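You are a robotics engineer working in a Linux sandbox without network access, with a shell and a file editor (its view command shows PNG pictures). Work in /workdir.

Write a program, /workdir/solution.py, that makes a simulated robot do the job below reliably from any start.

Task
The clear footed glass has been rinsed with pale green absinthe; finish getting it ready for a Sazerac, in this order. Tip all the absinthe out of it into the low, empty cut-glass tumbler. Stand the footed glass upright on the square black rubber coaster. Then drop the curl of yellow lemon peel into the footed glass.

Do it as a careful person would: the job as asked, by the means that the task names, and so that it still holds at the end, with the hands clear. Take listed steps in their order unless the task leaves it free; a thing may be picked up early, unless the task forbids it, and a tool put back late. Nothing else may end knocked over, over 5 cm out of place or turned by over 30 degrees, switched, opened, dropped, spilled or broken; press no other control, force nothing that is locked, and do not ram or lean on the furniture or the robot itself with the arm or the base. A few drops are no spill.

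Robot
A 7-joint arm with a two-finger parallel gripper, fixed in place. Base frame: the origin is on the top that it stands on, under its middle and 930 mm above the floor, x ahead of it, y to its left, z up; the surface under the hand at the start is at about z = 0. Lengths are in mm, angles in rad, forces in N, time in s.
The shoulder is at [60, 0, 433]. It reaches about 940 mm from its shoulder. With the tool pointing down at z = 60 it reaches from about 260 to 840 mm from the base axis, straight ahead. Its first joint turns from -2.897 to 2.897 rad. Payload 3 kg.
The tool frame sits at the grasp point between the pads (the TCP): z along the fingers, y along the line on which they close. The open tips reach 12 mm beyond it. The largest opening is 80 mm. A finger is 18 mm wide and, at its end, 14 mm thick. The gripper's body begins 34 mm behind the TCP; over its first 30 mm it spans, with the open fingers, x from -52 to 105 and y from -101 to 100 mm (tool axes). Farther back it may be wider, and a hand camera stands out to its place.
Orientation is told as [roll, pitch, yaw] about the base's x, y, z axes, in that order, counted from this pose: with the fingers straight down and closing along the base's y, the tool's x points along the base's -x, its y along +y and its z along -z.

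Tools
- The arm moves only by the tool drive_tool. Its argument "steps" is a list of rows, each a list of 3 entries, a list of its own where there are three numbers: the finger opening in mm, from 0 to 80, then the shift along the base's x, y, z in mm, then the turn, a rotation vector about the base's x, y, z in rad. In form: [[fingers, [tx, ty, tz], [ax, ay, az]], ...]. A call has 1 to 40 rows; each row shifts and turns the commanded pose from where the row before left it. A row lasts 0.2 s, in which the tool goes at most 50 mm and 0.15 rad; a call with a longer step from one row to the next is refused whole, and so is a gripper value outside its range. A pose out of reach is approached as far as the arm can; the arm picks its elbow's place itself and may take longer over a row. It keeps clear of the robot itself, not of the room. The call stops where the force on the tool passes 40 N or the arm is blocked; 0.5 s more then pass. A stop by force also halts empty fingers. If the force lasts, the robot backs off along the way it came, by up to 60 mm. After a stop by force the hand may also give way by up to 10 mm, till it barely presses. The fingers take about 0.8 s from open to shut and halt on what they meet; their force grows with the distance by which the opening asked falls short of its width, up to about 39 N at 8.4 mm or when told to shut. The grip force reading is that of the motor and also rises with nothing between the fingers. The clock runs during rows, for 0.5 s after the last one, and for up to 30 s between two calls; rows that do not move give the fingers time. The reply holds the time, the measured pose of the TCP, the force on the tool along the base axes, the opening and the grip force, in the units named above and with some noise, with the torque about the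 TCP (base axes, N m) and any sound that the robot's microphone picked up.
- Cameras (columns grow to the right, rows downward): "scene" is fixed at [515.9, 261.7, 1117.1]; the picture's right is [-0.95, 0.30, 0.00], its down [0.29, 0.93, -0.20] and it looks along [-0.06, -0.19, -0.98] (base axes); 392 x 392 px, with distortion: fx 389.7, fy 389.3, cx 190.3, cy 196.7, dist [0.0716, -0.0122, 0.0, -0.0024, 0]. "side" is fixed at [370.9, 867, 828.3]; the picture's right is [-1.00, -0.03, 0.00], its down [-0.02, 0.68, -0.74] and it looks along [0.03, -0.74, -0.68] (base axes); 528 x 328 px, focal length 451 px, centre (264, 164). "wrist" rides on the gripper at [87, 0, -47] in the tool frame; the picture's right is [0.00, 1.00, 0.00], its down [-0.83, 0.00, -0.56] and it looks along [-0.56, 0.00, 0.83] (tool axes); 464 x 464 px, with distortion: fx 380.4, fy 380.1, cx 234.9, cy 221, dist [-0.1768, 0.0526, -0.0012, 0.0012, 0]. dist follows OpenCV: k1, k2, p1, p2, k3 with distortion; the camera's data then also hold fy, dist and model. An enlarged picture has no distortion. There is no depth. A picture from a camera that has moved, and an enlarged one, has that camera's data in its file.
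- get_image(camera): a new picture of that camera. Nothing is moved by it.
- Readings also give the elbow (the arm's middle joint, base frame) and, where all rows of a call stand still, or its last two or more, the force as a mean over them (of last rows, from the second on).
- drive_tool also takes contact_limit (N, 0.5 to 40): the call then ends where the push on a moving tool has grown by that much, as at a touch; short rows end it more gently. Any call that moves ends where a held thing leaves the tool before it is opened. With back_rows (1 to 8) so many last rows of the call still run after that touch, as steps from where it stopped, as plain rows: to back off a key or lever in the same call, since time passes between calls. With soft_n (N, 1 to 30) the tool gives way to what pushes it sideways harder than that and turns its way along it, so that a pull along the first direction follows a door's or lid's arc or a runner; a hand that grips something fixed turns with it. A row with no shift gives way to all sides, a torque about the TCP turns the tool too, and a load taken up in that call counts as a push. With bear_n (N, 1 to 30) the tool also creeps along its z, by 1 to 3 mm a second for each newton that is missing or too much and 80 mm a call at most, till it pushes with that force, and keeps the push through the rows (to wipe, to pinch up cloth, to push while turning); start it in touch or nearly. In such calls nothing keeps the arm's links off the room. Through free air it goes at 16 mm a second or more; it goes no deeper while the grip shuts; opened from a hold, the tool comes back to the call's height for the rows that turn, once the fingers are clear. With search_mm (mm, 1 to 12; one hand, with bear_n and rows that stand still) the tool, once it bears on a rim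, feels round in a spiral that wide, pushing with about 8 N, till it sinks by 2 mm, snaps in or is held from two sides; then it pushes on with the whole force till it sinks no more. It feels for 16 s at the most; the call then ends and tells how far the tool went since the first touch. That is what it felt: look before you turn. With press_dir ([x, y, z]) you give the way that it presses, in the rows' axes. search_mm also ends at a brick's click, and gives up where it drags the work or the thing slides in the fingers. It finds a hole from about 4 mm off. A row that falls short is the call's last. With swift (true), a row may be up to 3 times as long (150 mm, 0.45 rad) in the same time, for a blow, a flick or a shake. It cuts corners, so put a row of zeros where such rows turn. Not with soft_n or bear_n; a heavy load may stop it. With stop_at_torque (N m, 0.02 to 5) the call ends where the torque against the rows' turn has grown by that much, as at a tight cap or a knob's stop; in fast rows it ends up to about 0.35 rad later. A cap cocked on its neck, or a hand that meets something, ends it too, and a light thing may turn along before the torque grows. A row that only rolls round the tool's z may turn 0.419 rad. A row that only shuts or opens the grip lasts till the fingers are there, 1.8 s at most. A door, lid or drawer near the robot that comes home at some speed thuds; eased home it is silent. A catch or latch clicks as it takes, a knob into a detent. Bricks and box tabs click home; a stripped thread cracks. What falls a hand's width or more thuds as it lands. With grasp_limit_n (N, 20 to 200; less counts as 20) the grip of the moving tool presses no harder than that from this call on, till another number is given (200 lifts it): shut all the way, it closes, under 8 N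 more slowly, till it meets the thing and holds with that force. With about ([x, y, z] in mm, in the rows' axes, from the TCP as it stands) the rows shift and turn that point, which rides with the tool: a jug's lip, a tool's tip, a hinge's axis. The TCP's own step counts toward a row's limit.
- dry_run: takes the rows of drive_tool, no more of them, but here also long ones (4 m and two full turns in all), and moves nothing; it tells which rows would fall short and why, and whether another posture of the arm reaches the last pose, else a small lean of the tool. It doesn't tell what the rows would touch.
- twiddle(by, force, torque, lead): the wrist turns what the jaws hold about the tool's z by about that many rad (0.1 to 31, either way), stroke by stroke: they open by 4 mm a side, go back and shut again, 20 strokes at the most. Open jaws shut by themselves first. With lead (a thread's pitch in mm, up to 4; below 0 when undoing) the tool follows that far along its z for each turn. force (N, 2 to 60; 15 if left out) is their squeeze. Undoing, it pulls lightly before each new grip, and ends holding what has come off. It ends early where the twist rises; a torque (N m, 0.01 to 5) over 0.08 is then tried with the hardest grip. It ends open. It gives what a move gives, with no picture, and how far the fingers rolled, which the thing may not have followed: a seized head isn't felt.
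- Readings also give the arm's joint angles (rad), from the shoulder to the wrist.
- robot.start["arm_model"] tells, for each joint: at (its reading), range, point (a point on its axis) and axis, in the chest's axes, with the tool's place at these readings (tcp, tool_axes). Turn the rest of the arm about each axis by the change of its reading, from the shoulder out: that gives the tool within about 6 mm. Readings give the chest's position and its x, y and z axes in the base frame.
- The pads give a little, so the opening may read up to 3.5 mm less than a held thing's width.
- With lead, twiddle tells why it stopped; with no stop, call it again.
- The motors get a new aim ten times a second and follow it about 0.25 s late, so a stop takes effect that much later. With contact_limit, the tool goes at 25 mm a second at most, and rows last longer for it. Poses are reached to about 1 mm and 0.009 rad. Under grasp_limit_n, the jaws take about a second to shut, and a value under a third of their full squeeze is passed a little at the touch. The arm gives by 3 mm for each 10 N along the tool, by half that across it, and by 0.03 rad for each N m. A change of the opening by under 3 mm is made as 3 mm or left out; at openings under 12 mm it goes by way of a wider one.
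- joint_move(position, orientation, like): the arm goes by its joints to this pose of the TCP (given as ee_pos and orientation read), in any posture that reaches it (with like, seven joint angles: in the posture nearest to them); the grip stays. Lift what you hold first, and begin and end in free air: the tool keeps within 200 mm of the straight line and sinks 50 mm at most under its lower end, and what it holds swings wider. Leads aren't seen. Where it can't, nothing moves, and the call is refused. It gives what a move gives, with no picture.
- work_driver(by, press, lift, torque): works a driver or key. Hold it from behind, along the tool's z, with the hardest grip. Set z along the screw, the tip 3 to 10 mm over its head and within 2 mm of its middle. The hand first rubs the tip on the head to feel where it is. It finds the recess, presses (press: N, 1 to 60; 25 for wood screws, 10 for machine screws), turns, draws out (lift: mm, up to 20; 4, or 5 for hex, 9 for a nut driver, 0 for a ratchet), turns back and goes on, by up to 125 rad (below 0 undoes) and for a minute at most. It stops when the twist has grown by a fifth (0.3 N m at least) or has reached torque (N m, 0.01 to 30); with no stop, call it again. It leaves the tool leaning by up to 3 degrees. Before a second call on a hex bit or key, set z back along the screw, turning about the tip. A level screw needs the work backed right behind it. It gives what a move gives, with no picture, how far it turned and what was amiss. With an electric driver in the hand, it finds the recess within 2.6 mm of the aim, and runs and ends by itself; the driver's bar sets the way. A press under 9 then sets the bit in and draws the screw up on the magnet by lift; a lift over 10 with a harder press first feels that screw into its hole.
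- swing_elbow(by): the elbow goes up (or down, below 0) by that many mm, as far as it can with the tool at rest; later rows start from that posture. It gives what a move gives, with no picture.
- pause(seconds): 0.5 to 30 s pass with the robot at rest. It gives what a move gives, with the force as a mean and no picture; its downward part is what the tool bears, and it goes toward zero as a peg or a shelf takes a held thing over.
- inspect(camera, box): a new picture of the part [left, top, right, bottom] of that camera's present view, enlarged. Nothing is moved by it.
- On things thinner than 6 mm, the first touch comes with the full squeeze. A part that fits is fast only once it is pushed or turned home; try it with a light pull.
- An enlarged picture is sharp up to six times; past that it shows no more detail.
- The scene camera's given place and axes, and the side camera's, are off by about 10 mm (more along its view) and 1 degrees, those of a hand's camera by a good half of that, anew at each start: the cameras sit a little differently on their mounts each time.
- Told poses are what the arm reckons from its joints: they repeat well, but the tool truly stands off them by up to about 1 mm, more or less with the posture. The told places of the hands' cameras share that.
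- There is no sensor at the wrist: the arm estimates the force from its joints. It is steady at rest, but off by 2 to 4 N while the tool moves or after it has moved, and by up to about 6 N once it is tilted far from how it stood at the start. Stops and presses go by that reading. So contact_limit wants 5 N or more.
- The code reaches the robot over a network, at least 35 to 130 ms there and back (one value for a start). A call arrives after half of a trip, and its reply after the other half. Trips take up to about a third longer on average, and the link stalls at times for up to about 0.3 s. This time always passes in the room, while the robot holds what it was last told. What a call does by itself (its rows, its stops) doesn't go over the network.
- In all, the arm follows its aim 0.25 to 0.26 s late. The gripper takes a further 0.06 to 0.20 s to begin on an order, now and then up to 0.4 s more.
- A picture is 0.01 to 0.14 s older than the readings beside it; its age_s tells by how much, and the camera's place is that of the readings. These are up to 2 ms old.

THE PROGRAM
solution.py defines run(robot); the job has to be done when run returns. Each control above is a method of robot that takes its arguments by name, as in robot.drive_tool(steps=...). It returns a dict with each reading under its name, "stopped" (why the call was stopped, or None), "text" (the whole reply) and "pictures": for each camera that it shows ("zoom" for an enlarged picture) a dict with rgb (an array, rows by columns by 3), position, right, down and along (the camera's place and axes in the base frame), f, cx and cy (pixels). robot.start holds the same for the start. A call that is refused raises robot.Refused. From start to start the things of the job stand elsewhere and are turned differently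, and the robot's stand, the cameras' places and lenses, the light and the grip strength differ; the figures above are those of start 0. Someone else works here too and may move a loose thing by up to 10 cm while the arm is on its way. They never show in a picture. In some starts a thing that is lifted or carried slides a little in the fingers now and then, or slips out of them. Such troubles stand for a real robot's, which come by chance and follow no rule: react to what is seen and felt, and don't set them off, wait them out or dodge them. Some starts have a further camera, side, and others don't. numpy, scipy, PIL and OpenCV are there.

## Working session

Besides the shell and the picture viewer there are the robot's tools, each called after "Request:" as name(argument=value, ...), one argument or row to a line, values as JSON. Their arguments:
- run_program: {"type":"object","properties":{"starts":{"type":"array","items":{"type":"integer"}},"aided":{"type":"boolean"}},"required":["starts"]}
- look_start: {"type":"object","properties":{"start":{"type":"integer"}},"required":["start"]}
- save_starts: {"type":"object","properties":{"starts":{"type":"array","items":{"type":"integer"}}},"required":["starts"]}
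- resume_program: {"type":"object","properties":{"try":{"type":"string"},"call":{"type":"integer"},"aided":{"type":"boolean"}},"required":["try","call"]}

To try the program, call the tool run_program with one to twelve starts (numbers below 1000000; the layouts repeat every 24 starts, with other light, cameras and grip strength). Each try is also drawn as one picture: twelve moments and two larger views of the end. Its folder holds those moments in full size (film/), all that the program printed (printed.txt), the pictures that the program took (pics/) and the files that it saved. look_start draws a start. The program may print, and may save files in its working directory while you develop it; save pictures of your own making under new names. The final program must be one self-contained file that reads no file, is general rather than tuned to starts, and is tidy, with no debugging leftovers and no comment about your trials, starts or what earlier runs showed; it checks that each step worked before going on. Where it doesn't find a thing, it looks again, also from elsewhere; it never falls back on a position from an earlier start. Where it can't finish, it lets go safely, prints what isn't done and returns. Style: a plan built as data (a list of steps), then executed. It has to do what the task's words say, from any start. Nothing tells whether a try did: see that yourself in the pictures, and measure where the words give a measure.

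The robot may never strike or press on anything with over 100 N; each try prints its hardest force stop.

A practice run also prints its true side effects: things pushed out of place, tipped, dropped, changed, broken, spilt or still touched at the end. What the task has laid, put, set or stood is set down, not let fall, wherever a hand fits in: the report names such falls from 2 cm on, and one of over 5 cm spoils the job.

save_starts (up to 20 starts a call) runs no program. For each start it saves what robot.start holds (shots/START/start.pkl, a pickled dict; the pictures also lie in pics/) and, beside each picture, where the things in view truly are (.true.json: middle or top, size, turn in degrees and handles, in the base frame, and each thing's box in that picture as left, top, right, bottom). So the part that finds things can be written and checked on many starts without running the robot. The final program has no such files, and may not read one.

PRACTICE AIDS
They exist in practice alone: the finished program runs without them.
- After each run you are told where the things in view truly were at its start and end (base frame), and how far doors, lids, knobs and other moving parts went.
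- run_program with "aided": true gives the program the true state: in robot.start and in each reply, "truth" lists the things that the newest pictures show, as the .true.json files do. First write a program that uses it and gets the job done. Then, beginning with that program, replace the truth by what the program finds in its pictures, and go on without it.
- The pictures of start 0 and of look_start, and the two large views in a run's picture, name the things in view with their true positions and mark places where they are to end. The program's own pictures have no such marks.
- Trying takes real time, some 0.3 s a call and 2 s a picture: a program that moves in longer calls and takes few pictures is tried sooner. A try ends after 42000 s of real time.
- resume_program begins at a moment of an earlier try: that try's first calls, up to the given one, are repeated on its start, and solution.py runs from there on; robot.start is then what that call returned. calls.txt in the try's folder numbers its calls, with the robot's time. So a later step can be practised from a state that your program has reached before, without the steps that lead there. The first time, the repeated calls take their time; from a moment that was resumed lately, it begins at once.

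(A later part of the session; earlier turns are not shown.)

```bash
cd /workdir && cat dev/job.py
```

```text
from body import *

# ---------------------------------------------------------------- the job

JOB_THINGS = (GLASS, TUMBLER, COASTER, PEEL)
TRIES = 9
MOST_REGRIPS = 4
DEBUG = print


class Job:
    def __init__(self, robot):
        self.robot, self.room = robot, Room()
        self.planner = Planner(Arm(robot.start), self.room)
        self.hand = Hand(robot, self.planner)
        self.eyes = Eyes(robot, self.hand)
        self.places = self.room.places  # where the things stand; a thing in the hand has no place
        self.turned = {}
        self.lost = set()  # things that aren't at their places any more
        self.done = set()  # steps whose checks have passed
        self.views = []
        self.home = None  # where the thing in the hand was taken from
        self.first_width = 0.0  # the fingers' opening when they took the glass
        self.regrips = 0
        self.pinches = itertools.cycle(PEEL_GRIPS)
        self.way = None  # how the glass is to be tipped

    # -------- finding things

    def spot(self, picture, thing, centre, half):
        """The sightings of a thing near a centre that have its looks and are where it can stand."""
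        tall = [xy for other, xy in self.places.items() if min(other.top, thing.top) > 50 and other not in self.lost | {thing}]
        by_outline = thing is PEEL or (thing in (GLASS, TUMBLER) and self.way is not None)
        return [(xy, turned) for xy, turned in sightings(picture, thing, centre, half)
                if stand_distance(np.r_[xy, 80]) > -10 and apart(xy, SHOULDER) < 950 and all(apart(xy, other) > 60 for other in tall)
                and (by_outline or thing in self.places and apart(xy, self.places[thing]) < 8 or looks_like(picture, thing, xy))]

    def measure(self, picture, thing, centre, half):
        """Takes a thing's place from a picture, and tells whether it shows there."""
        for xy, turned in self.spot(picture, thing, centre, half)[:1]:
            DEBUG("SEEN", thing.name, xy, turned)
            self.places[thing], self.turned[thing] = xy, turned
            self.lost.discard(thing)
            return True
        return False

    def close_up(self, camera, thing, half):
        return self.eyes.zoom(camera, np.r_[self.places[thing], thing.level], half)

    def look_at(self, xy, aside=70):
        """Brings the hand's camera over a place, from another side than the last time."""
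        side = (-1) ** len(self.views)
        joints = np.array([np.radians(bearing(xy)), -0.2, 0, 2.2, 0, 1.4, 0])
        self.hand.travel(self.planner.arm.solve(joints, look_pose(xy, -aside * side, 45 * side), 30)[0])
        self.views.append(self.eyes.whole("wrist"))

    def survey(self):
        """Spots the things from above, visits them with the hand's camera, and sets both cameras right by the pictures."""
        close_ups = {}
        for _ in range(2):
            if not all(thing in self.places for thing in JOB_THINGS) or not close_ups:
                overview = self.eyes.mosaic("scene", 4)
                middle = overview.on_level(overview.centre, 0)[:2]
                self.views.append(overview)
                for thing in (GLASS, MIXER, TUMBLER, COASTER, PEEL):
                    if thing not in self.places:
                        self.measure(overview, thing, middle, 620)
                for thing in sorted(self.places.keys() - close_ups.keys(), key=lambda t: bearing(self.places[t])):
                    self.look_at(self.places[thing])
                    close_ups[thing] = self.close_up("wrist", thing, 130)
        while len(self.views) < 6:
            self.look_at(middle)
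        calibrate(self.views, middle)
        self.lost = set(JOB_THINGS) - {thing for thing, picture in close_ups.items() if self.confirm(picture, thing)}

    def confirm(self, picture, thing):
        """Whether a close picture and a view from elsewhere agree on a thing's place, which they don't for a ring at another height."""
        others = [view for view in self.views if np.linalg.norm(view.told_place - picture.told_place) > 100]
        return self.measure(picture, thing, self.places[thing], 60) and any(sightings(v, thing, self.places[thing], 6) for v in others)

    def map_room(self):
        self.find_lost()
        self.room.map_clutter(self.views + [self.eyes.whole("scene")])

    def guesses(self, thing):
        """Where to look for a thing: where it was, where the scene camera shows its like, then all over the counter."""
        if thing in self.places:
            yield self.places[thing]
        for _ in range(2):
            overview = self.eyes.mosaic("scene", 4)
            middle = overview.on_level(overview.centre, 0)[:2]
            yield from (xy for xy, _ in self.spot(overview, thing, middle, 620)[:3])
            yield middle
        for swing, radius in options((0, 30, -30, 60, -60), (330, 620)):
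            yield carried(upright(SHOULDER, 0, bearing(middle) + swing), [radius * X])[0, :2]

    def search(self, thing):
        for xy in self.guesses(thing):
            with suppress(Setback):
                self.look_at(xy)
                if self.measure(self.eyes.zoom("wrist", np.r_[xy, thing.level], 170), thing, xy, 170):
                    self.lost.add(thing)
                    self.look_at(self.places[thing])
                    if self.measure(self.close_up("wrist", thing, 130), thing, self.places[thing], 6):
                        return
        raise Setback(f"the {thing.name} can't be found")

    def glance(self, thing):
        """Looks with the scene camera whether a thing has been moved; tells whether it shows."""
        before = self.places.get(thing)
        if before is None or not self.measure(self.close_up("scene", thing, 160), thing, before, 115):
            return False
        if apart(before, self.places[thing]) < 10:
            self.places[thing] = before
        return True

    def expect(self, thing, half):
        """Refines a thing's place just before the hand goes there; it's a setback if the thing has gone elsewhere."""
        before = self.places[thing]
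        if not self.measure(self.close_up("wrist", thing, half), thing, before, half - 35):
            self.lost.add(thing)
            raise Setback(f"the {thing.name} isn't where it was")
        if apart(before, self.places[thing]) > 10:
            raise Setback(f"the {thing.name} has been moved")

    def find_lost(self):
        """Finds what has gone missing. Where the scene camera can't do that, the hand is freed to search."""
        for thing in [thing for thing in JOB_THINGS if thing in self.lost]:
            if self.hand.grip is not None and not self.glance(thing):
                self.carry_glass(*self.home)
                if not self.glance(thing):
                    self.set_glass_down(self.home[1])
            if thing in self.lost:
                self.search(thing)

    def route(self, stages, joints=None):
        routes = self.planner.roomiest(self.planner.routes, stages, joints)
        if not routes:
            raise Setback("the arm has no room for it")
        DEBUG("ROUTE", self.planner.slack, routes[0])
        return routes[0][:2]

    # -------- the glass

    def stages_in_hand(self, grip):
        pour = [] if POUR in self.done else [pour_stage(grip, self.places[TUMBLER])]
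        return pour + [place_stage(grip, self.places[COASTER], COASTER.top)]

    def take_glass(self):
        """Grips the bowl from the side, in a posture from which the arm can do all that is left to do with the glass."""
        if self.hand.grip is not None:
            return
        for thing in (MIXER, TUMBLER):
            self.glance(thing)
        level = COASTER.top if apart(self.places[GLASS], self.places[COASTER]) < COASTER_HALF else 0.0
        posture, (direction,) = self.route([pick_stage(self.places[GLASS], level)] + self.stages_in_hand(glass_grip()))
        self.hand.set_fingers(80)
        self.hand.travel(posture)
        self.expect(GLASS, 150)
        glass = upright(self.places[GLASS], level, direction)
        self.hand.feel(pick_legs(glass @ glass_grip())[1].path)
        poses = glass @ shift(options(np.arange(-9, 9.1, 0.75), np.arange(-9, 9.1, 0.75), np.arange(-4, 4.1, 0.8)))
        best = best_rim(self.eyes.whole("wrist"), poses)
        DEBUG("READY", best is not None and place_of(poses[best]), best_rim.score)
        if best is None:
            self.lost.add(GLASS)
            raise Setback("the footed glass isn't before the hand")
        self.places[GLASS] = place_of(poses[best])[:2]
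        legs = pick_legs(upright(self.places[GLASS], level, direction) @ glass_grip())
        self.hand.feel(chain(legs[1].path[-1:], legs[2].path))
        self.hand.set_fingers(0)
        if not 63 < self.hand.width < 74:
            self.hand.set_fingers(80)
            self.lost.add(GLASS)
            raise Setback("the fingers haven't met the footed glass")
        self.hand.grip, self.hand.trail, self.home = glass_grip(), [], (self.places.pop(GLASS), level)
        self.first_width = self.hand.width
        self.hand.move(legs[3].path, 60)

    def holds_glass(self):
        return self.hand.width > 18 and self.hand.reading["finger_force"] > 5

    def feel_grip(self):
        """Notes, by the bowl's taper, at which height the fingers hold the glass now."""
        if not self.holds_glass():
            raise Setback("the footed glass has slipped out of the fingers")
        heights, widths = np.array(BOWL_WIDTHS).T
        height = np.interp(np.interp(GRIP_HEIGHT, heights, widths) + self.hand.width - self.first_width, widths, heights)
        self.hand.grip = glass_grip(height)
        return height

    def check_grip(self):
        """A glass that has slid far would swing in the fingers when tipped, so it is put back to be taken anew."""
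        DEBUG("HEIGHT", self.feel_grip())
        if abs(self.feel_grip() - GRIP_HEIGHT) > 11 and self.regrips < MOST_REGRIPS:
            self.regrips += 1
            self.hand.retrace()
            self.put_back_glass()
            raise Setback("the footed glass has slid in the fingers")

    def carry_to_tumbler(self):
        self.check_grip()
        for thing in (MIXER, TUMBLER):
            self.glance(thing)
        stages = self.stages_in_hand(self.hand.grip)
        _, way = self.route(stages, self.hand.joints)
        self.hand.move(stages[0].legs(self.hand.pose, way)[0].path, 110)
        self.way = facing(self.hand.glass), way[1]

    def tip_glass(self):
        """Leans the glass till the camera sees the tumbler, aims anew, tips it right over and lets it drain."""
        self.check_grip()
        self.hand.enter(tipping(self.places[TUMBLER], *self.way)[:PEEK + 1] @ self.hand.grip, 50, 0.25)
        mark = len(self.hand.trail)
        self.check_grip()
        self.expect(TUMBLER, 70)
        self.hand.enter(tipping(self.places[TUMBLER], *self.way)[PEEK:] @ self.hand.grip, 40, 0.25)
        self.hand.wait(3)
        self.hand.retrace(mark)

    def check_empty(self):
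        """In the glass that leans forward, what is left would gather on the far wall."""
        picture = self.eyes.whole("wrist")
        angle, z = np.meshgrid(np.radians(np.arange(-40, 41, 2)), np.arange(52, 90))
        pool = share_of(picture, carried(self.hand.glass, vector(30 * np.cos(angle), 30 * np.sin(angle), z)), deep_green)
        DEBUG("POOL", pool)
        self.feel_grip()
        self.hand.retrace()
        if pool > 0.08:
            raise Setback("there is still absinthe in the footed glass")

    def carry_glass(self, xy, level):
        self.feel_grip()
        stage = place_stage(self.hand.grip, xy, level)
        _, way = self.route([stage], self.hand.joints)
        self.hand.move(stage.legs(self.hand.pose, way)[0].path, 110)

    def set_glass_down(self, level):
        """Lowers the glass till it touches where it should, or twice at one height, and leaves it where the bowl is narrow."""
        self.feel_grip()
        standing = upright(place_of(self.hand.glass), level, facing(self.hand.glass))
        self.hand.feel([raised(standing, 25) @ self.hand.grip])
        for _ in range(5):
            before = place_of(self.hand.glass)[2]
            touched = self.hand.run([raised(standing, -15) @ self.hand.grip], 10, contact_limit=6)
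            slid = self.feel_grip() - GRIP_HEIGHT
            height = place_of(self.hand.glass)[2]
            DEBUG("TOUCH", place_of(self.hand.glass))
            if touched and (height < level + 6 or height < level + 19 and before - height < 1):
                self.release_glass(slid if slid > 5 else 0.0)
                return
        raise Setback("the footed glass doesn't come to stand")

    def release_glass(self, sink=0.0):
        self.places[GLASS], self.hand.grip = place_of(self.hand.glass)[:2], None
        self.hand.set_fingers(80)
        self.hand.withdraw(sink)

    def put_back_glass(self):
        xy, level = self.home
        self.carry_glass(xy, level)
        self.set_glass_down(level)

    def stand_glass(self):
        for thing in (MIXER, COASTER):
            self.glance(thing)
        xy = self.places[COASTER]
        self.carry_glass(xy, COASTER.top)
        if self.glance(COASTER) and apart(xy, self.places[COASTER]) > 10:
            raise Setback("the coaster has been moved")
        self.set_glass_down(COASTER.top)

    def view_glass(self, aside):
        """A close picture of the standing glass from above; it also refines the glass's place."""
        self.look_at(self.places[GLASS], aside)
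        picture = self.close_up("wrist", GLASS, 150)
        if not self.measure(picture, GLASS, self.places[GLASS], 40):
            self.lost.add(GLASS)
            raise Setback("the footed glass doesn't stand where it was left")
        return picture

    def check_standing(self):
        self.lost.add(COASTER)
        for _ in range(2):
            picture = without_glass(self.view_glass(70), upright(self.places[GLASS], COASTER.top, 0))
            xy = covered_coaster(picture, self.places[GLASS], 110)
            DEBUG("UNDER", xy, covered_coaster.score, self.places[GLASS])
            if xy is not None:
                self.places[COASTER] = xy
                self.lost.discard(COASTER)
                if apart(xy, self.places[GLASS]) < (15 if GARNISH in self.done else 12):
                    return
        raise Setback("the footed glass isn't in the middle of the coaster")

    # -------- the peel

    def holds_peel(self):
        y, z = np.meshgrid(np.arange(-10, 10, 0.2), np.arange(-22, 14, 0.2))
        share = share_of(self.eyes.whole("wrist"), carried(self.hand.pose, vector(8, y, z)), peel_coloured)
        DEBUG("HELD", share)
        return share > 0.025

    def take_peel(self):
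        if PEEL not in self.places or apart(self.places[PEEL], self.places[GLASS]) < GLASS.radius:
            return
        for thing in (MIXER, PEEL):
            self.glance(thing)
        posture, way = self.route([pinch_stage(self.places[PEEL], self.turned[PEEL])])
        self.hand.set_fingers(PEEL_OPENING)
        self.hand.travel(posture)
        self.expect(PEEL, 150)
        self.hand.feel(pinch_legs(pinch_pose(self.places[PEEL], way))[1].path)
        self.expect(PEEL, 150)
        pinch = pinch_pose(self.places[PEEL], way)
        if self.hand.run(pinch_legs(pinch)[2].path, 25, contact_limit=8) and np.linalg.norm(place_of(pinch - self.hand.pose)) > 8:
            raise Setback("the fingers have met something above the lemon peel")
        self.hand.set_fingers(next(self.pinches))
        self.home = self.places.pop(PEEL), 0.0
        self.hand.retrace()
        if not self.holds_peel():
            raise Setback("the lemon peel isn't in the fingers")

    def drop_peel(self):
        if PEEL in self.places:
            return
        posture, way = self.route([drop_stage(self.places[GLASS])])
        self.hand.travel(posture)
        self.expect(GLASS, 150)
        self.hand.feel(drop_legs(leaning(self.places[GLASS], DROP_HEIGHT, *way))[1].path)
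        if not self.holds_peel():
            raise Setback("the lemon peel has slipped out of the fingers")
        self.hand.set_fingers(44)
        self.places[PEEL] = self.places[GLASS]
        self.hand.retrace()

    def check_garnish(self):
        for aside in (130, 130, 50):
            picture = self.view_glass(aside)
            bowl, bottom = (Grid(self.places[GLASS], half, 0.5).points(54) for half in (26, 7))
            DEBUG("GARNISH", share_of(picture, bowl, peel_coloured), share_of(picture, bottom, bright_and_tinted))
            if share_of(picture, bowl, peel_coloured) > 0.015 or share_of(picture, bottom, bright_and_tinted) > 0.1:
                self.places[PEEL] = self.places[GLASS]
                return
        self.lost.add(PEEL)
        raise Setback("the lemon peel isn't in the footed glass")

    # -------- setbacks

    def recover(self):
        """Notes what has left the fingers, brings the hand back into free air and finds what is missing."""
        if self.hand.grip is not None and not self.holds_glass():
            self.lost.add(GLASS)
            self.release_glass()
        if self.home and PEEL not in self.places and not self.holds_peel():
            self.lost.add(PEEL)
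            self.places[PEEL] = self.home[0]
        self.hand.retrace()
        self.find_lost()

    def let_go(self):
        """Puts what the hand holds back where it was taken from."""
        self.lost.clear()
        with suppress(Setback):
            self.recover()
        if self.hand.grip is not None:
            with suppress(Setback):
                self.carry_glass(*self.home)
            self.set_glass_down(self.home[1])
        elif self.home and PEEL not in self.places:
            posture, way = self.route([pinch_stage(self.home[0], self.turned[PEEL])])
            self.hand.travel(posture)
            self.hand.feel([raised(pinch_pose(self.home[0], way), 5)])
            self.hand.set_fingers(PEEL_OPENING)
            self.hand.retrace()


# A step is done by its actions, unless it has been done before; then its check has to pass.
Step = namedtuple("Step", "what actions check")
FIND = Step("find the things", (Job.survey,), Job.map_room)
POUR = Step("tip the absinthe into the tumbler", (Job.take_glass, Job.carry_to_tumbler, Job.tip_glass), Job.check_empty)
STAND = Step("stand the footed glass on the coaster", (Job.take_glass, Job.stand_glass), Job.check_standing)
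GARNISH = Step("drop the lemon peel into the footed glass", (Job.take_peel, Job.drop_peel), Job.check_garnish)
PLAN = [FIND, POUR, STAND, GARNISH, STAND]


def carry_out(job, step):
    """Tries a step till its check passes; tells whether it did."""
    for attempt in range(TRIES):
        try:
            if attempt:
                job.recover()
            for action in () if step in job.done else step.actions:
                action(job)
            job.done.discard(step)
            step.check(job)
            job.done.add(step)
            return True
        except (Setback, job.robot.Refused) as setback:
            print(f"Setback in the step '{step.what}': {setback}.")
    return False


def run(robot):
    job = Job(robot)
    if not all(carry_out(job, step) for step in PLAN):
        with suppress(Setback, robot.Refused):
            job.let_go()
        print("Not done:", "; ".join(step.what for step in dict.fromkeys(PLAN) if step not in job.done))
```

```bash
cd /workdir && cat dev/vis.py; cat dev/lastpics.py dev/rec.py dev/show.py dev/logged.py dev/dev_solution.py dev/build.py dev/t12.py dev/t16.py
```

```text
from collections import namedtuple

import cv2
import numpy as np
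from scipy import ndimage, optimize
from scipy.spatial.transform import Rotation as Rot

# ---------------------------------------------------------------- the things and their pictures

# The ring by which a thing is found (its height, its radii, the votes it needs) and the cylinder that holds the thing.
Thing = namedtuple("Thing", "name level inner outer votes radius top")
GLASS = Thing("footed glass", 117.0, 36.0, 38.6, 0.5, 38.5, 120.0)
TUMBLER = Thing("tumbler", 82.0, 33.8, 37.0, 0.38, 38.0, 83.0)
COASTER = Thing("coaster", 4.0, 35.5, 37.5, 0.38, 50.0, 4.0)
PEEL = Thing("lemon peel", 13.0, 0.0, 0.0, 0.0, 20.0, 21.0)
MIXER = Thing("mixing glass", 148.0, 39.5, 42.5, 0.45, 43.0, 149.0)
COASTER_HALF = 44.0


def blur(image, sigma):
    return cv2.GaussianBlur(image, (0, 0), sigma)


class Grid:
    """A level square of cells; rows go with y, columns with x."""

    def __init__(self, centre, half, cell):
        self.cell, self.size = cell, 2 * int(half / cell) + 1
        self.centre = np.asarray(centre, float)[:2]
        self.corner = self.centre - cell * (self.size // 2)

    def place(self, column, row):
        return self.corner + self.cell * np.stack([column, row], -1)

    def points(self, z):
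        xy = self.place(*np.meshgrid(np.arange(self.size), np.arange(self.size)))
        return np.dstack([xy, np.full(xy.shape[:2], z)]).astype(np.float32)

    def distance(self, xy):
        return np.linalg.norm(self.points(0)[..., :2] - np.asarray(xy)[:2], axis=-1)


class Picture:
    """A picture with its camera model; `mount` corrects the camera's told place and axes."""

    def __init__(self, data, mount):
        self.rgb, self.mount = np.asarray(data["rgb"]), mount
        self.told_place = np.array(data["position"], float)
        self.told_axes = Rot.from_matrix(np.array([data["right"], data["down"], data["along"]]).T).as_matrix()
        self.focal = np.array([data["f"], data.get("fy", data["f"])], float)
        self.centre = np.array([data["cx"], data["cy"]], float) - 0.5
        self.dist = np.array(data.get("dist", np.zeros(5)), float)
        self.free = np.ones(self.rgb.shape[:2], np.uint8)

    def hide(self, centres, radii):
        """Marks what lies behind these spheres as not seen."""
        place, axes = self.pose()
        for pixel, depth, radius in zip(self.project(centres)[0], (centres - place) @ axes[:, 2], radii):
            if depth > 3.2 * radius:
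                cv2.circle(self.free, tuple(map(int, pixel)), int(1.15 * radius * self.focal[0] / depth) + 1, 0, -1)
        return self

    def pose(self, mount=None):
        mount = self.mount if mount is None else mount
        return self.told_place + self.told_axes @ mount[:3], self.told_axes @ Rot.from_rotvec(mount[3:]).as_matrix()

    def project(self, points):
        """Pixels of base-frame points, and whether they are in the picture."""
        place, axes = self.pose()
        local = (points - place.astype(points.dtype)) @ axes.astype(points.dtype)
        depth = np.maximum(local[..., 2], 1.0)
        x, y = np.clip(local[..., 0] / depth, -1, 1), np.clip(local[..., 1] / depth, -1, 1)
        if self.dist.any():
            k1, k2, p1, p2, k3 = map(float, self.dist)
            r = x * x + y * y
            gain = 1 + r * (k1 + r * (k2 + r * k3))
            x, y = x * gain + 2 * p1 * x * y + p2 * (r + 2 * x * x), y * gain + p1 * (r + 2 * y * y) + 2 * p2 * x * y
        u, v = x * self.focal[0] + self.centre[0], y * self.focal[1] + self.centre[1]
        height, width = self.rgb.shape[:2]
        inside = (local[..., 2] > 1) & (u >= 0) & (v >= 0) & (u <= width - 1) & (v <= height - 1)
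        return np.stack([u, v], -1).astype(np.float32), inside

    def on_level(self, pixels, z):
        """Where the rays of these pixels meet the height z (for pictures with no distortion)."""
        place, axes = self.pose()
        flat = (np.asarray(pixels, float) - self.centre) / self.focal
        rays = np.concatenate([flat, np.ones_like(flat[..., :1])], -1) @ axes.T
        return place + rays * (z - place[2]) / rays[..., 2:]

    def sample(self, points):
        """Colours seen toward an array of points, and where they are valid."""
        pixels, inside = self.project(points)
        colour = cv2.remap(self.rgb.astype(np.float32), pixels, None, cv2.INTER_CUBIC, borderMode=cv2.BORDER_REPLICATE)
        return colour, inside & (cv2.remap(self.free, pixels, None, cv2.INTER_NEAREST) > 0)


def speckle(picture, grid):
    """The counter's fine pattern as this picture shows it, with light and contrast evened out."""
    colour, valid = picture.sample(grid.points(0))
    grey = np.log(np.maximum(colour.mean(2), 0) + 20)
    band = blur(grey, 1.0) - blur(grey, 4.0)
    return band * valid, valid


def match_patches(first, second, reach, half=14, pitch=22):
    """Cells of one plan view, and where the same patch of pattern lies in another."""
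    (a, valid_a), (b, valid_b) = first, second
    size = 2 * half + 1
    usable = ndimage.minimum_filter(valid_a & valid_b, size + 2)
    edge, pairs = half + reach, []
    for row in range(edge, a.shape[0] - edge, pitch):
        for column in range(edge, a.shape[1] - edge, pitch):
            if not usable[row, column]:
                continue
            patch = a[row - half:row + half + 1, column - half:column + half + 1]
            score = cv2.matchTemplate(b[row - edge:row + edge + 1, column - edge:column + edge + 1], patch, cv2.TM_CCOEFF_NORMED)
            _, best, _, (x, y) = cv2.minMaxLoc(score)
            if best > 0.7 and 0 < x < 2 * reach and 0 < y < 2 * reach:
                dx, dy = peak_offset(score[y, x - 1:x + 2]), peak_offset(score[y - 1:y + 2, x])
                pairs.append([column, row, column + x - reach + dx, row + y - reach + dy])
    return np.array(pairs).reshape(-1, 4)


def peak_offset(three):
    return 0.5 * (three[0] - three[2]) / min(three[0] - 2 * three[1] + three[2], -1e-9)


def calibrate(pictures, centre):
    """Corrects the cameras' mounts so that all pictures agree on the counter's pattern."""
    grid = Grid(centre, 650, 1.4)
    mounts = list({id(p.mount): p.mount for p in pictures}.values())
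    slot = [next(k for k, m in enumerate(mounts) if m is p.mount) for p in pictures]
    for reach, tolerance in ((32, 3.0), (4, 0.4)):
        plans = [speckle(p, grid) for p in pictures]
        links = []
        for i in range(len(pictures)):
            for j in range(i):
                found = match_patches(plans[i], plans[j], reach)
                if len(found) < 8:
                    continue
                ends = [grid.place(*found[:, k:k + 2].T) for k in (0, 2)]
                _, keep = cv2.findHomography(ends[0], ends[1], cv2.RANSAC, 1.0)
                if keep is None or keep.sum() < 8:
                    continue
                rays = []
                for k, xy in zip((i, j), ends):
                    place, axes = pictures[k].pose()
                    xy = xy[keep[:, 0] > 0]
                    rays.append((np.c_[xy, np.zeros(len(xy))] - place) @ axes)
                links.append((i, j, *rays))

        def ground(k, rays, x):
            place, axes = pictures[k].pose(x[slot[k]])
            rays = rays @ axes.T
            return place[:2] - rays[:, :2] * place[2] / rays[:, 2:]

        def errors(x):
            x = x.reshape(-1, 6)
            gaps = [(ground(i, a, x) - ground(j, b, x)).ravel() for i, j, a, b in links]
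            return np.concatenate(gaps + [(x / [10, 10, 10, 0.02, 0.02, 0.02]).ravel()])

        scale = np.tile([1, 1, 1, 0.002, 0.002, 0.002], len(mounts))
        fit = optimize.least_squares(errors, np.ravel(mounts), loss="soft_l1", f_scale=tolerance, x_scale=scale)
        for mount, value in zip(mounts, fit.x.reshape(-1, 6)):
            mount[:] = value


def join_tiles(tiles, whole):
    """One large picture from enlarged parts of a fixed camera's view, all exposed like the whole view."""
    f = float(np.mean([t["f"] for t in tiles]))
    boxes = np.array([(np.r_[0, 0, t["rgb"].shape[1::-1]] - [t["cx"], t["cy"]] * 2) * f / t["f"] for t in tiles])
    low, high = boxes[:, :2].min(0), boxes[:, 2:].max(0)
    size = tuple(int(n) for n in high - low)
    rgb = np.zeros((size[1], size[0], 3), np.uint8)
    for tile, box in zip(tiles, boxes):
        part = Picture(tile, whole.mount)
        spots = np.dstack(np.meshgrid(*(np.linspace(4, n - 5, 60) for n in part.rgb.shape[1::-1])))
        points = part.on_level(spots, 0)
        gain = np.median((whole.sample(points)[0] + 1) / (part.sample(points)[0] + 1), (0, 1))
        k = f / tile["f"]
        warp = np.c_[k * np.eye(2), box[:2] - low + 0.5 * k - 0.5]
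        inside = cv2.warpAffine(np.ones(part.rgb.shape[:2], np.uint8), warp, size, flags=cv2.INTER_NEAREST) > 0
        moved = cv2.warpAffine(part.rgb, warp, size, flags=cv2.INTER_CUBIC, borderMode=cv2.BORDER_REPLICATE)
        rgb[inside] = np.clip(moved[inside] * gain + 0.5, 0, 255)
    return Picture(dict(tiles[0], rgb=rgb, f=f, cx=-low[0], cy=-low[1]), whole.mount)


def line_field(colour, valid, smooth):
    """Direction of fine lines as a complex number of twice the angle; its size is how line-like a spot is."""
    image = blur(np.log(np.maximum(colour, 0) + 25), 0.8)
    gx, gy = cv2.Sobel(image, -1, 1, 0), cv2.Sobel(image, -1, 0, 1)
    xx, yy, xy = (blur((a * b).sum(2), smooth) for a, b in ((gx, gx), (gy, gy), (gx, gy)))
    valid = ndimage.minimum_filter(valid, 7)
    floor = np.median((xx + yy)[valid]) if valid.any() else 1.0
    return (xx - yy + 2j * xy) / (xx + yy + 0.5 * floor + 1e-9) * valid


def correlate(field, kernel):
    """For each cell, the sum of the field round it, weighted by the kernel; both may be complex."""
    return sum(cv2.filter2D(np.float32(part(field)).copy(), -1, np.float32(part(kernel)).copy(), borderType=cv2.BORDER_CONSTANT)
               for part in (np.real, np.imag))


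def ring_votes(field, cell, inner, outer):
    """For each cell, how well the lines round it follow a ring: 1 at best, about 0 for none."""
    reach = int(outer / cell) + 2
    y, x = np.mgrid[-reach:reach + 1, -reach:reach + 1] * cell
    radius = np.hypot(x, y)
    band = np.clip(np.minimum(radius - inner, outer - radius) / cell + 0.5, 0, 1)
    return correlate(field, band * np.exp(2j * np.arctan2(y, x)) / band.sum())


def tones(rgb):
    """Brightness, redness and yellowness, on a log scale."""
    log = np.log(np.maximum(rgb, 0) + 10)
    return np.stack([log.mean(-1), log[..., 0] - log[..., 1], log[..., 1] - log[..., 2]], -1)


def counter_tone(picture):
    """The tones of the counter, which is the darkest wide surface in view."""
    small = tones(cv2.resize(picture.rgb, (60, 60), interpolation=cv2.INTER_AREA).astype(np.float32))
    return np.median(small[small[..., 0] <= np.percentile(small[..., 0], 35)], 0)


def relative_tones(colour, picture):
    """Brightness, redness and yellowness of colours from a picture, over those of the counter."""
    return np.moveaxis(tones(colour) - counter_tone(picture), -1, 0)


def disc(radius):
    return cv2.getStructuringElement(cv2.MORPH_ELLIPSE, (2 * int(radius) + 1,) * 2)


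def wide_parts(mask, radius):
    return cv2.morphologyEx(mask.astype(np.uint8), cv2.MORPH_OPEN, disc(radius)) > 0


def bare_cells(pictures, grid):
    """For each picture, the cells toward which it sees nothing but the counter or the floor."""
    stony, floors, patterns = [], [], []
    for picture in pictures:
        colour, valid = picture.sample(grid.points(0))
        light, red, yellow = relative_tones(blur(colour, 2), picture)
        around = cv2.resize(ndimage.median_filter(light[::8, ::8], 13), light.shape)
        stony.append(valid & (light < 1.0) & (light - around < 0.42) & (np.abs(red) < 0.09) & (np.abs(yellow) < 0.09))
        wooden = valid & (red > 0.07) & (red < 0.33) & (yellow > 0.5 * red) & (yellow < 1.7 * red) & (light < 1.3)
        floors.append(wide_parts(blur(wooden.astype(np.float32), 3) > 0.6, 45 / grid.cell))
        band = speckle(picture, grid)[0]
        patterns.append(band / np.sqrt(blur(band * band, 4) + 1e-6))
    bare = []
    for i, picture in enumerate(pictures):
        matched, compared = np.zeros((2, grid.size, grid.size), bool)
        for j, other in enumerate(pictures):
            if min(picture.focal[0] / picture.told_place[2], other.focal[0] / other.told_place[2]) > 0.6 and i != j:
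                compared |= stony[j]
                matched |= stony[j] & (blur(patterns[i] * patterns[j], 4) > 0.62)
        bare.append(stony[i] & matched | wide_parts(stony[i] & (matched | ~compared), 30 / grid.cell) | floors[i])
    return bare


def carve(pictures, grid, ceiling):
    """For each cell, the lowest height at which some picture looks through it onto bare ground."""
    ground = Grid(grid.centre, grid.cell * grid.size / 2, 1.5)
    heights = np.full((grid.size, grid.size), ceiling, np.float32)
    for picture, bare in zip(pictures, bare_cells(pictures, ground)):
        eye = picture.pose()[0]
        for z in np.arange(0, ceiling, grid.cell):
            cells = (eye[:2] + (grid.points(0)[..., :2] - eye[:2]) * eye[2] / (eye[2] - z) - ground.corner) / ground.cell
            through = cv2.remap(bare.astype(np.uint8), cells.astype(np.float32), None, cv2.INTER_NEAREST) > 0
            heights[through] = np.minimum(heights[through], z)
    return heights


def looks_like(picture, thing, xy):
    """Whether colour and grain, in a ring's middle and round it, are those of the thing on the counter."""
    grid = Grid(xy, 75, 1.0)
    radius = grid.distance(xy)
    colour, valid = picture.sample(grid.points(0.4 * thing.level))
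    middle, around = valid & (radius < 24), valid & (radius > 62)
    if min(middle.sum(), around.sum()) < 300:
        return False
    tone = tones(colour) - counter_tone(picture)
    grain = np.abs(blur(tone[..., 0], 1.0) - blur(tone[..., 0], 4.0))
    if not (-0.25 < np.percentile(tone[around, 0], 30) < 0.45 and 0.015 < np.median(grain[around]) < 0.08):
        return False
    light, red, yellow = np.median(tone[middle], 0)
    smooth = np.median(grain[middle]) < 0.35 * np.median(grain[around])
    grey = abs(red) < 0.08 and abs(yellow) < 0.08 and yellow - red < 0.1 and light < 0.85
    see_through = np.median(relative_tones(picture.sample(grid.points(thing.level))[0], picture)[0][radius < 24]) < 0.85
    return {GLASS: yellow - red > 0.12 and red < 0,
            TUMBLER: grey and see_through and not smooth,
            COASTER: grey and smooth,
            MIXER: light > 0.5 and (red > 0.12 or light > 1.1)}[thing]


def rings(picture, thing, centre, half):
    """Places within a square where the thing's ring shows, the best first."""
    pixel = np.linalg.norm(np.r_[centre, thing.level] - picture.told_place) / picture.focal[0]
    grid = Grid(centre, half + thing.outer + 10, np.clip(pixel, 0.45, 0.8))
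    votes = ring_votes(line_field(*picture.sample(grid.points(thing.level)), 2), grid.cell, thing.inner, thing.outer)
< truncated lines 301-303 >
...w) - grid.centre).max() <= half:
            yield grid.place(column + peak_offset(votes[row, column - 1:column + 2]),
                             row + peak_offset(votes[row - 1:row + 2, column]))


def peel_coloured(colour, picture):
    """Spots with the colour of the peel's skin, glaring ones next to them, and wide patches like its paler inside."""
    light, red, yellow = relative_tones(blur(colour, 1), picture)
    skin = (yellow > 0.5) & (red > -0.15) & (red < 0.3 * yellow) & (light > 0.5)
    glare = colour[..., :2].min(-1) > 235
    pith = (yellow > 0.15) & (red > 0) & (red < 0.4 * yellow) & (light > 0.6)
    return wide_parts(pith, 8) | ndimage.binary_dilation(wide_parts(skin, 1), iterations=20, mask=skin | glare)


def bright_and_tinted(colour, picture):
    """Spots unlike the bare bottom of the footed glass, which is dark or mirrors a white lamp."""
    light, _, yellow = relative_tones(blur(colour, 1), picture)
    return (light > 0.7) & (yellow > 0.08)


def patches(masks):
    """The connected parts of the masks, with specks dropped and narrow gaps closed: the box of each, and its cells in that."""
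    for mask in masks:
        labels = ndimage.label(cv2.morphologyEx(wide_parts(mask, 1).astype(np.uint8), cv2.MORPH_CLOSE, disc(3)))[0]
        yield from ((box, labels[box] == number) for number, box in enumerate(ndimage.find_objects(labels), 1))


def peel_patches(picture, centre, half):
    """Patches like the peel, be it overexposed, inside up or on its edge: their middles, and directions across the curl."""
    grid = Grid(centre, half + 25, 0.8)
    colour, valid = picture.sample(grid.points(PEEL.level))
    light, red, yellow = relative_tones(blur(colour, 0.7), picture)
    yellow *= (yellow > 0.2) & (light > 0.7 - 0.5 * yellow) & (red > -0.02 - 0.12 * yellow) & (red < 0.3 * yellow)
    found = []
    for box, patch in patches(valid & ((yellow > 0) | (light > white)) for white in (0.9, 1.15)):
        hull = cv2.convexHull(np.argwhere(patch)[:, ::-1].astype(np.float32))[:, 0]
        moments = cv2.moments(hull)
        area = moments["m00"] * grid.cell ** 2
        if not 250 < area < 1800 or max(patch.shape) * grid.cell > 62:
            continue
        xy = grid.place(box[1].start + moments["m10"] / moments["m00"], box[0].start + moments["m01"] / moments["m00"])
        filled, tint = patch.sum() / moments["m00"], np.percentile(yellow[box][patch], 97)
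        pale = filled > 0.93 and area > 600 and np.percentile(light[box][patch], 25) > 0.95
        expected = np.linalg.norm(xy - grid.centre) < 8
        if tint > (0.2 if pale or expected else 0.6) and all(np.linalg.norm(xy - other) > 20 for _, other, _ in found):
            dx, dy = max(hull - np.roll(hull, 1, 0), key=np.linalg.norm)
            found.append((tint, xy, np.degrees(np.arctan2(dy, dx)) if filled < 0.8 else shading_direction(picture, xy)))
    return [(xy, across) for _, xy, across in sorted(found, key=lambda entry: -entry[0])]


def sightings(picture, thing, centre, half):
    """Places within a square where the picture shows the thing's outline, and how it is turned; the likeliest first."""
    return peel_patches(picture, centre, half) if thing is PEEL else [(xy, 0.0) for xy in rings(picture, thing, centre, half)]


def covered_coaster(picture, centre, half):
    """The middle of a partly hidden coaster, found by its straight edges and smooth corners, or None."""
    grid = Grid(centre, half + 70, 1.0)
    colour, valid = picture.sample(grid.points(COASTER.top))
    light = tones(colour)[..., 0]
    grain = blur(np.abs(blur(light, 0.7) - blur(light, 2.0)), 1.5) + 1e-6
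    smooth = np.clip(-1.5 * np.log2(2 * grain / np.median(grain[valid])), -1, 1) * ndimage.minimum_filter(valid, 5)
    field, votes = line_field(colour, valid, 2), []
    y, x = np.mgrid[-70:71, -70:71]
    for angle in np.radians(np.arange(0, 90, 3)):
        turned = (x + 1j * y) * np.exp(-1j * angle)
        u, v = np.abs(turned.real), np.abs(turned.imag)
        beyond = np.maximum(u, v) - COASTER_HALF
        edge = np.clip(2 - np.abs(beyond), 0, 1)
        inside, around = (beyond < -4) & (np.abs(np.abs(turned) - 36.5) > 4), np.abs(beyond - 10) < 6
        votes.append(correlate(field, edge * np.sign(u - v) * np.exp(2j * angle) / edge.sum())
                     + 2 * np.minimum(correlate(smooth, inside / inside.sum()), 0.1)
                     - 2 * np.maximum(correlate(smooth, around / around.sum()) + 0.1, 0))
    votes = np.max(votes, 0) * (grid.distance(centre) < half)
    row, column = np.unravel_index(np.argmax(votes), votes.shape)
    covered_coaster.score = votes.max()
    return grid.place(column, row) if votes.max() > 0.25 else None


def share_of(picture, points, test):
    """The share of the points toward which the picture shows a colour that passes the test, hidden or not."""
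    colour = picture.sample(points)[0]
    return float(np.mean(test(colour, picture) & picture.project(points)[1]))


def deep_green(colour, picture):
    """Spots with the colour of a pool of absinthe, which is stronger than that of a wet wall."""
    _, red, yellow = relative_tones(blur(colour, 1.5), picture)
    return (yellow - red > 0.45) & (red < -0.05)


def shading_direction(picture, xy):
    """The direction in which the peel's shading changes, in degrees."""
    grid = Grid(xy, 9, 0.5)
    shade = blur(picture.sample(grid.points(18))[0].sum(-1), 2)
    dy, dx = np.gradient(shade)
    return np.degrees(np.angle(((dx + 1j * dy) ** 2).sum()) / 2)
"""python3 dev/lastpics.py 'glob': per try, the wrist pictures before and after the pour, and the last zoom."""
import sys,glob,cv2,numpy as np
ims=[]
for d in sorted(glob.glob('/workdir/runs/'+sys.argv[1]),key=lambda f:int(f.split('start')[1])):
    calls=[l.split()[-1] for l in open(d+'/calls.txt') if l[0].isdigit()]
    if 'pause' not in calls: continue
    k=sum(c in('inspect','get_image') for c in calls[:len(calls)-calls[::-1].index('pause')])
    fs=[f for f in sorted(glob.glob(d+'/pics/*.png')) if '/000_' not in f]
    for f,t in((fs[k-1],'before'),(fs[k],'after'),([f for f in fs if 'zoom' in f][-1],'end')):
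        im=cv2.imread(f)
        if t=='end': n=im.shape[0]; im=im[n//5:-n//5,n//5:-n//5]
        im=cv2.resize((255*(im/255)**.8).astype(np.uint8),(166,166),interpolation=cv2.INTER_AREA); cv2.putText(im,d.split('start')[1]+' '+t,(3,12),0,.4,(0,255,255)); ims.append(im)
while len(ims)%9: ims.append(ims[0]*0)
cv2.imwrite('/workdir/pics/m.png',np.vstack([np.hstack(ims[i:i+9]) for i in range(0,len(ims),9)]))
"""Recorded runs as lists of calls with Picture objects and the truth known at each call."""
import sys; sys.path.insert(0,'/workdir/dev')
import glob,pickle,numpy as np
np.set_printoptions(precision=1,suppress=True,linewidth=170)
NAMES={'footed glass':'G','cut-glass tumbler':'T','rubber coaster':'C','lemon peel':'P','mixing glass':'M'}
def runs(pat,V):
    for f in sorted(glob.glob('/workdir/runs/'+pat),key=lambda f:(int(f.split('start')[1]),f)):
        try: D=pickle.load(open(f+'/d.pkl','rb'))
        except FileNotFoundError: continue
        T={}; state={}
        for i,c in enumerate(D['calls']):
            T={**T,**{NAMES[t['name']]:t for t in c.get('truth',[]) if t['name'] in NAMES}}; c['T']=T; c['i']=i
            if 'ee_pos' in c: state={k:c[k] for k in('ee_pos','orientation','grip_width','finger_force','joint angles')}
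            c.update(state); cam=c['args'].get('camera'); c['cam']=cam
            c['pic']=V.Picture(list(c['pictures'].values())[0],D['mounts'][cam]) if cam else None
        yield int(f.split('start')[1]),D
"""python3 dev/show.py run from to [size] [gamma]: montage of the pictures of those calls"""
import sys,pickle,cv2,numpy as np,glob
D=pickle.load(open(glob.glob(f'/workdir/runs/{sys.argv[1]}')[0]+'/d.pkl','rb')); a,b=int(sys.argv[2]),int(sys.argv[3]); n=int(sys.argv[4]) if len(sys.argv)>4 else 300; g=float(sys.argv[5]) if len(sys.argv)>5 else .75
ims=[]
for i,c in enumerate(D['calls']):
    if a<=i<=b:
        for k,p in c['pictures'].items():
            im=cv2.resize((255*(p['rgb']/255)**g).astype(np.uint8),(n,n),interpolation=cv2.INTER_AREA); cv2.putText(im,f"{i} {c['args'].get('camera')} {c['who'][0][:14]}",(3,14),0,.45,(0,255,255)); ims.append(im)
w=min(len(ims),1500//n)
while len(ims)%w: ims.append(ims[0]*0)
cv2.imwrite('/workdir/pics/m.png',np.vstack([np.hstack(ims[i:i+w]) for i in range(0,len(ims),w)])[...,::-1])
"""Development wrapper: runs job.run and logs every call, with the truth where the run is aided."""
import sys, pickle, time, traceback, re, os
import numpy as np
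NAMES={'footed glass':'G','cut-glass tumbler':'T','rubber coaster':'C','lemon peel':'P','mixing glass':'M'}
class Spy:
    def __init__(s,robot): s.r=robot; s.start=robot.start; s.Refused=robot.Refused; s.calls=[]; s.known={}; s.job=None; s.note(robot.start,'start',{})
    def __getattr__(s,name):
        def call(**k):
            r=getattr(s.r,name)(**k); s.note(r,name,k); return r
        return call
    def note(s,r,name,k):
        who=[f.name for f in traceback.extract_stack() if f.filename.endswith(('job.py','solution.py')) and f.name not in('run','<lambda>','carry_out','<genexpr>')]
        pics={c:p for c,p in r.get('pictures',{}).items()}
        s.calls.append(dict(name=name,args=k,who=who,**{**r,'pictures':pics}))
        tr=''
        for t in r.get('truth',[]):
            n=NAMES.get(t['name'])
            if n:
                v=np.r_[t['centre'],t.get('tilt',0)]
                if n not in s.known or np.abs(v-s.known[n]).max()>1.5: tr+=f" {n}={v.round().astype(int).tolist()}"; s.known[n]=v
        if 'ee_pos' in r and name not in('get_image','inspect') or tr:
            print(len(s.calls)-1,name,'/'.join(who[-2:]),r.get('time'),np.round(r.get('ee_pos',[])).tolist(),r.get('grip_width'),r.get('finger_force'),r.get('contact_force'),(r.get('stopped') or '')[:70],tr,flush=True)
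def logged(module,robot):
    np.set_printoptions(precision=2,suppress=True,linewidth=170)
    out=sys.stdout; sys.stdout=open('log.txt','w'); spy=Spy(robot); t=time.process_time(); jobs=[]
    init=module.Job.__init__
    def keep(self,r): init(self,r); jobs.append(self)
    module.Job.__init__=keep
    try: module.run(spy)
    except Exception: traceback.print_exc(file=sys.stdout); print(traceback.format_exc()[-400:],file=out)
    finally:
        j=jobs[0]; print('cpu',time.process_time()-t,{k.name:v for k,v in j.places.items()}); sys.stdout.flush()
        pickle.dump(dict(calls=spy.calls,mounts=j.eyes.mounts,heights=None if j.room.field is None else ((j.room.field<0).sum(-1)*6).astype(np.int16),grid=j.room.grid and (j.room.grid.corner,j.room.grid.cell)),open('d.pkl','wb'))
        sys.stdout=out
        for l in open('log.txt'):
            if re.match(r'Setback|Not done',l): print(l.strip().replace('Setback in the step','')[:170])
import sys; sys.path.insert(0,'/workdir/dev')
import job, logged
def run(robot): logged.logged(job,robot)
"""Joins the modules to /workdir/solution.py, without the development lines."""
import re
HEAD='''"""Finishes a rinsed footed glass for a Sazerac: tips the absinthe into the tumbler, stands the glass on the coaster
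and drops the lemon peel in. The steps are in PLAN, at the end. Lengths are in mm; joints are in rad, other angles in degrees."""
import itertools
from collections import namedtuple
from contextlib import suppress

import cv2
import numpy as np
from scipy import ndimage, optimize
from scipy.spatial.transform import Rotation as Rot
'''
parts=[]
for m in 'vis arm plan body job'.split():
    lines=[l for l in open(f'/workdir/dev/{m}.py').read().split('\n') if not re.match(r'(from|import) |\s*DEBUG\b|\s*\w+\.score = ',l)]
    parts.append('\n'.join(lines).strip('\n'))
open('/workdir/solution.py','w').write(HEAD+'\n'+'\n\n\n'.join(parts)+'\n')
"""Survey replay: all candidates in the overview that pass looks_like, and the agreement of other views."""
import sys; sys.path.insert(0,'/workdir/dev')
import body as V; from body import *; from rec import runs
from multiprocessing import Pool
import glob,os
TH=dict(G=GLASS,T=TUMBLER,C=COASTER,M=MIXER,P=PEEL)
def one(name):
  for s,D in runs(name,V):
    C=D['calls']; T={}
    for c in C:
        for k,t in c['T'].items(): T.setdefault(k,np.array(t['centre'][:2]))
    pl=Planner(Arm(C[0]),Room()); m=D['mounts']['scene']
    def mask(p,c):
        j=np.array(c['joint angles']); p.hide(*pl.arm.spheres(j,finger_spheres(c['grip_width']))); return p.hide(np.linspace(SHOULDER,pl.arm.elbow(j),5),[75]*5)
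    ov=mask(join_tiles([c['pictures']['zoom'] for c in C[2:18]],C[1]['pic']),C[1]); mid=ov.on_level(ov.centre,0)[:2]
    W=[mask(c['pic'],c) for c in C if c['cam']=='wrist' and c['name']=='get_image' and c['who'][0]=='survey']
    Zm=[mask(c['pic'],c) for c in C if c['cam']=='wrist' and c['name']=='inspect' and c['who'][0]=='survey']
    out=[]
    for k,th in TH.items():
        if k not in T: continue
        F=[xy for xy,_ in sightings(ov,th,mid,620) if stand_distance(np.r_[xy,80])>-10 and apart(xy,SHOULDER)<950 and (th is PEEL or looks_like(ov,th,xy))]
        o=k+':'+''.join('+' if apart(xy,T[k])<10 else f"[FP{xy.round()}]" for xy in F)
        if not any(apart(xy,T[k])<10 for xy in F): o+='MISS'+('' if ov.sample(np.r_[T[k],th.level][None,None]+np.zeros((2,2,3)))[1].all() else '(hid)')
        z=min(Zm,key=lambda p:apart(p.on_level(np.array(p.rgb.shape[:2])/2,th.level),T[k]))
        o+=f" z{int(bool(sightings(z,th,T[k],6)))}{int(th is PEEL or looks_like(z,th,T[k]))} w{sum(bool(sightings(v,th,T[k],6)) for v in W if np.linalg.norm(v.told_place-z.told_place)>100)}"
        out.append(o)
    return f"{s} "+' | '.join(out)
if __name__=='__main__':
    cv2.setNumThreads(1)
    names=sorted({os.path.basename(os.path.dirname(f)).split('start')[1]:os.path.basename(os.path.dirname(f)) for f in sorted(glob.glob('/workdir/runs/'+sys.argv[1]+'/d.pkl'))}.values())
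    with Pool(4) as p:
        for r in p.map(one,names): print(r)
import sys,pickle; sys.path.insert(0,'/workdir/dev')
from body import *
np.set_printoptions(precision=2,suppress=True,linewidth=170)
def rep(pl,j):
    c,r=pl.arm.spheres(j,finger_spheres(80)); g=pl.room.gaps(c,r); k=np.argsort(g)[:2]
    pole=column_distance(c,*STAND_COLUMNS[0])-r; m=np.argmin(pole)
    print('  joints',j,'elbow',pl.arm.elbow(j).round(),'gaps',[(int(i),int(g[i]),c[i].round().tolist()) for i in k],'pole',m,int(pole[m]),c[m].round())
D=pickle.load(open('/workdir/runs/023_start72004/d.pkl','rb')); pl=Planner(Arm(D['calls'][0]),Room()); rep(pl,np.array(D['calls'][0]['joint angles']))
D=pickle.load(open('/workdir/runs/023_start240007/d.pkl','rb')); pl=Planner(Arm(D['calls'][0]),Room())
for i in (41,45,46):
    c=D['calls'][i]; print(i,c['stopped']); rep(pl,np.array(c['joint angles']))
rep(pl,np.array(D['calls'][46]['args']['like'])); print(D['calls'][46]['text'][:300])
print(D['calls'][0]['pictures']['scene']['position'])
```

```bash
cd /workdir && ls runs | tail -30; ls runs/022*600010*/ runs/022*600010*/pics | head -120
```

```text
019_start1011
020_start1009
020_start1011
020_start1014
021_start1020
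021_start1021
021_start1022
021_start1023
021_start1024
021_start1025
021_start1026
021_start1027
021_start1028
021_start1029
021_start1030
021_start1031
022_start120006
022_start24000
022_start240007
022_start31201
022_start360008
022_start480009
022_start48002
022_start55203
022_start600010
022_start720011
022_start72004
022_start96005
023_start240007
023_start72004
runs/022_start600010/:
calls.txt
film
film.png
pics
printed.txt
solution.py

runs/022_start600010/pics:
000_scene.json
000_scene.png
000_side.json
000_side.png
000_wrist.json
000_wrist.png
001_scene.json
001_scene.png
002_zoom.json
002_zoom.png
003_zoom.json
003_zoom.png
004_zoom.json
004_zoom.png
005_zoom.json
005_zoom.png
006_zoom.json
006_zoom.png
007_zoom.json
007_zoom.png
008_zoom.json
008_zoom.png
009_zoom.json
009_zoom.png
010_zoom.json
010_zoom.png
011_zoom.json
011_zoom.png
012_zoom.json
012_zoom.png
013_zoom.json
013_zoom.png
014_zoom.json
014_zoom.png
015_zoom.json
015_zoom.png
016_zoom.json
016_zoom.png
017_zoom.json
017_zoom.png
022_wrist.json
022_wrist.png
023_zoom.json
023_zoom.png
028_wrist.json
028_wrist.png
029_zoom.json
029_zoom.png
034_wrist.json
034_wrist.png
035_zoom.json
035_zoom.png
040_wrist.json
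040_wrist.png
041_zoom.json
041_zoom.png
046_wrist.json
046_wrist.png
047_zoom.json
047_zoom.png
048_scene.json
048_scene.png
049_zoom.json
049_zoom.png
050_zoom.json
050_zoom.png
058_zoom.json
058_zoom.png
061_wrist.json
061_wrist.png
066_zoom.json
066_zoom.png
067_zoom.json
067_zoom.png
071_zoom.json
071_zoom.png
078_wrist.json
078_wrist.png
080_zoom.json
080_zoom.png
081_zoom.json
081_zoom.png
084_zoom.json
084_zoom.png
096_wrist.json
096_wrist.png
097_zoom.json
097_zoom.png
098_zoom.json
098_zoom.png
099_zoom.json
099_zoom.png
106_zoom.json
106_zoom.png
108_zoom.json
108_zoom.png
113_wrist.json
113_wrist.png
118_zoom.json
118_zoom.png
121_wrist.json
121_wrist.png
125_wrist.json
125_wrist.png
126_zoom.json
126_zoom.png
132_wrist.json
132_wrist.png
133_zoom.json
133_zoom.png
138_wrist.json
```

```bash
cd /workdir && cat runs/022_start600010/printed.txt; sed -n '95,145p' runs/022_start600010/calls.txt | tr '\n' ';' ; ls runs/022_start600010/pics | tail -40 | tr '\n' ' '; cd runs/022_start600010/pics; python3 - <<'E'
import cv2,numpy as np
fs=['106_zoom','108_zoom','113_wrist','118_zoom','121_wrist','125_wrist','126_zoom','132_wrist','133_zoom','138_wrist']
ims=[]
for f in fs:
    im=cv2.imread(f+'.png'); im=cv2.resize((255*(im/255)**.75).astype(np.uint8),(300,300),interpolation=cv2.INTER_AREA); cv2.putText(im,f,(3,14),0,.45,(0,255,255)); ims.append(im)
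cv2.imwrite('/workdir/pics/m.png',np.vstack([np.hstack(ims[:5]),np.hstack(ims[5:])]))
E
```

```text
Setback in the step 'drop the lemon peel into the footed glass': the lemon peel isn't in the footed glass.
Setback in the step 'drop the lemon peel into the footed glass': the arm has no room for it.
Setback in the step 'drop the lemon peel into the footed glass': the arm has no room for it.
Setback in the step 'drop the lemon peel into the footed glass': the arm has no room for it.
Setback in the step 'drop the lemon peel into the footed glass': the arm has no room for it.
Setback in the step 'drop the lemon peel into the footed glass': the arm has no room for it.
Setback in the step 'drop the lemon peel into the footed glass': the arm has no room for it.
Setback in the step 'drop the lemon peel into the footed glass': the arm has no room for it.
Setback in the step 'drop the lemon peel into the footed glass': the arm has no room for it.
Not done: drop the lemon peel into the footed glass
95 142.1 s get_image;96 144.1 s joint_move;97 146.1 s joint_move;98 147.6 s joint_move;99 147.7 s inspect;100 152.5 s drive_tool;101 152.6 s get_image;102 153.8 s drive_tool;103 157.2 s drive_tool;104 159.3 s joint_move;105 159.4 s get_image;106 159.5 s inspect;107 161.2 s joint_move;108 162.6 s joint_move;109 163.9 s joint_move;110 165.2 s joint_move;111 165.3 s get_image;112 165.4 s inspect;113 167.0 s joint_move;114 168.7 s joint_move;115 170.0 s joint_move;116 170.0 s get_image;117 170.1 s inspect;118 171.7 s joint_move;119 173.2 s joint_move;120 174.4 s joint_move;121 174.5 s get_image;122 174.6 s inspect;123 176.1 s joint_move;124 177.7 s joint_move;125 178.9 s joint_move;126 179.0 s get_image;127 179.1 s inspect;128 179.2 s inspect;129 179.3 s inspect;130 180.7 s inspect;131 180.8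 s inspect;132 182.2 s inspect;133 182.3 s inspect;134 183.7 s inspect;135 183.8 s inspect;136 185.2 s inspect;137 185.3 s inspect;138 186.6 s inspect;139 186.8 s inspect;140 188.2 s inspect;141 188.3 s inspect;142 189.7 s inspect;143 189.8 s inspect;143_wrist.json 143_wrist.png 144_zoom.json 144_zoom.png 149_wrist.json 149_wrist.png 150_zoom.json 150_zoom.png 151_zoom.json 151_zoom.png 152_zoom.json 152_zoom.png 153_zoom.json 153_zoom.png 154_zoom.json 154_zoom.png 155_zoom.json 155_zoom.png 156_zoom.json 156_zoom.png 157_zoom.json 157_zoom.png 158_zoom.json 158_zoom.png 159_zoom.json 159_zoom.png 160_zoom.json 160_zoom.png 161_zoom.json 161_zoom.png 162_zoom.json 162_zoom.png 163_zoom.json 163_zoom.png 164_zoom.json 164_zoom.png 165_zoom.json 165_zoom.png 167_zoom.json 167_zoom.png 
```

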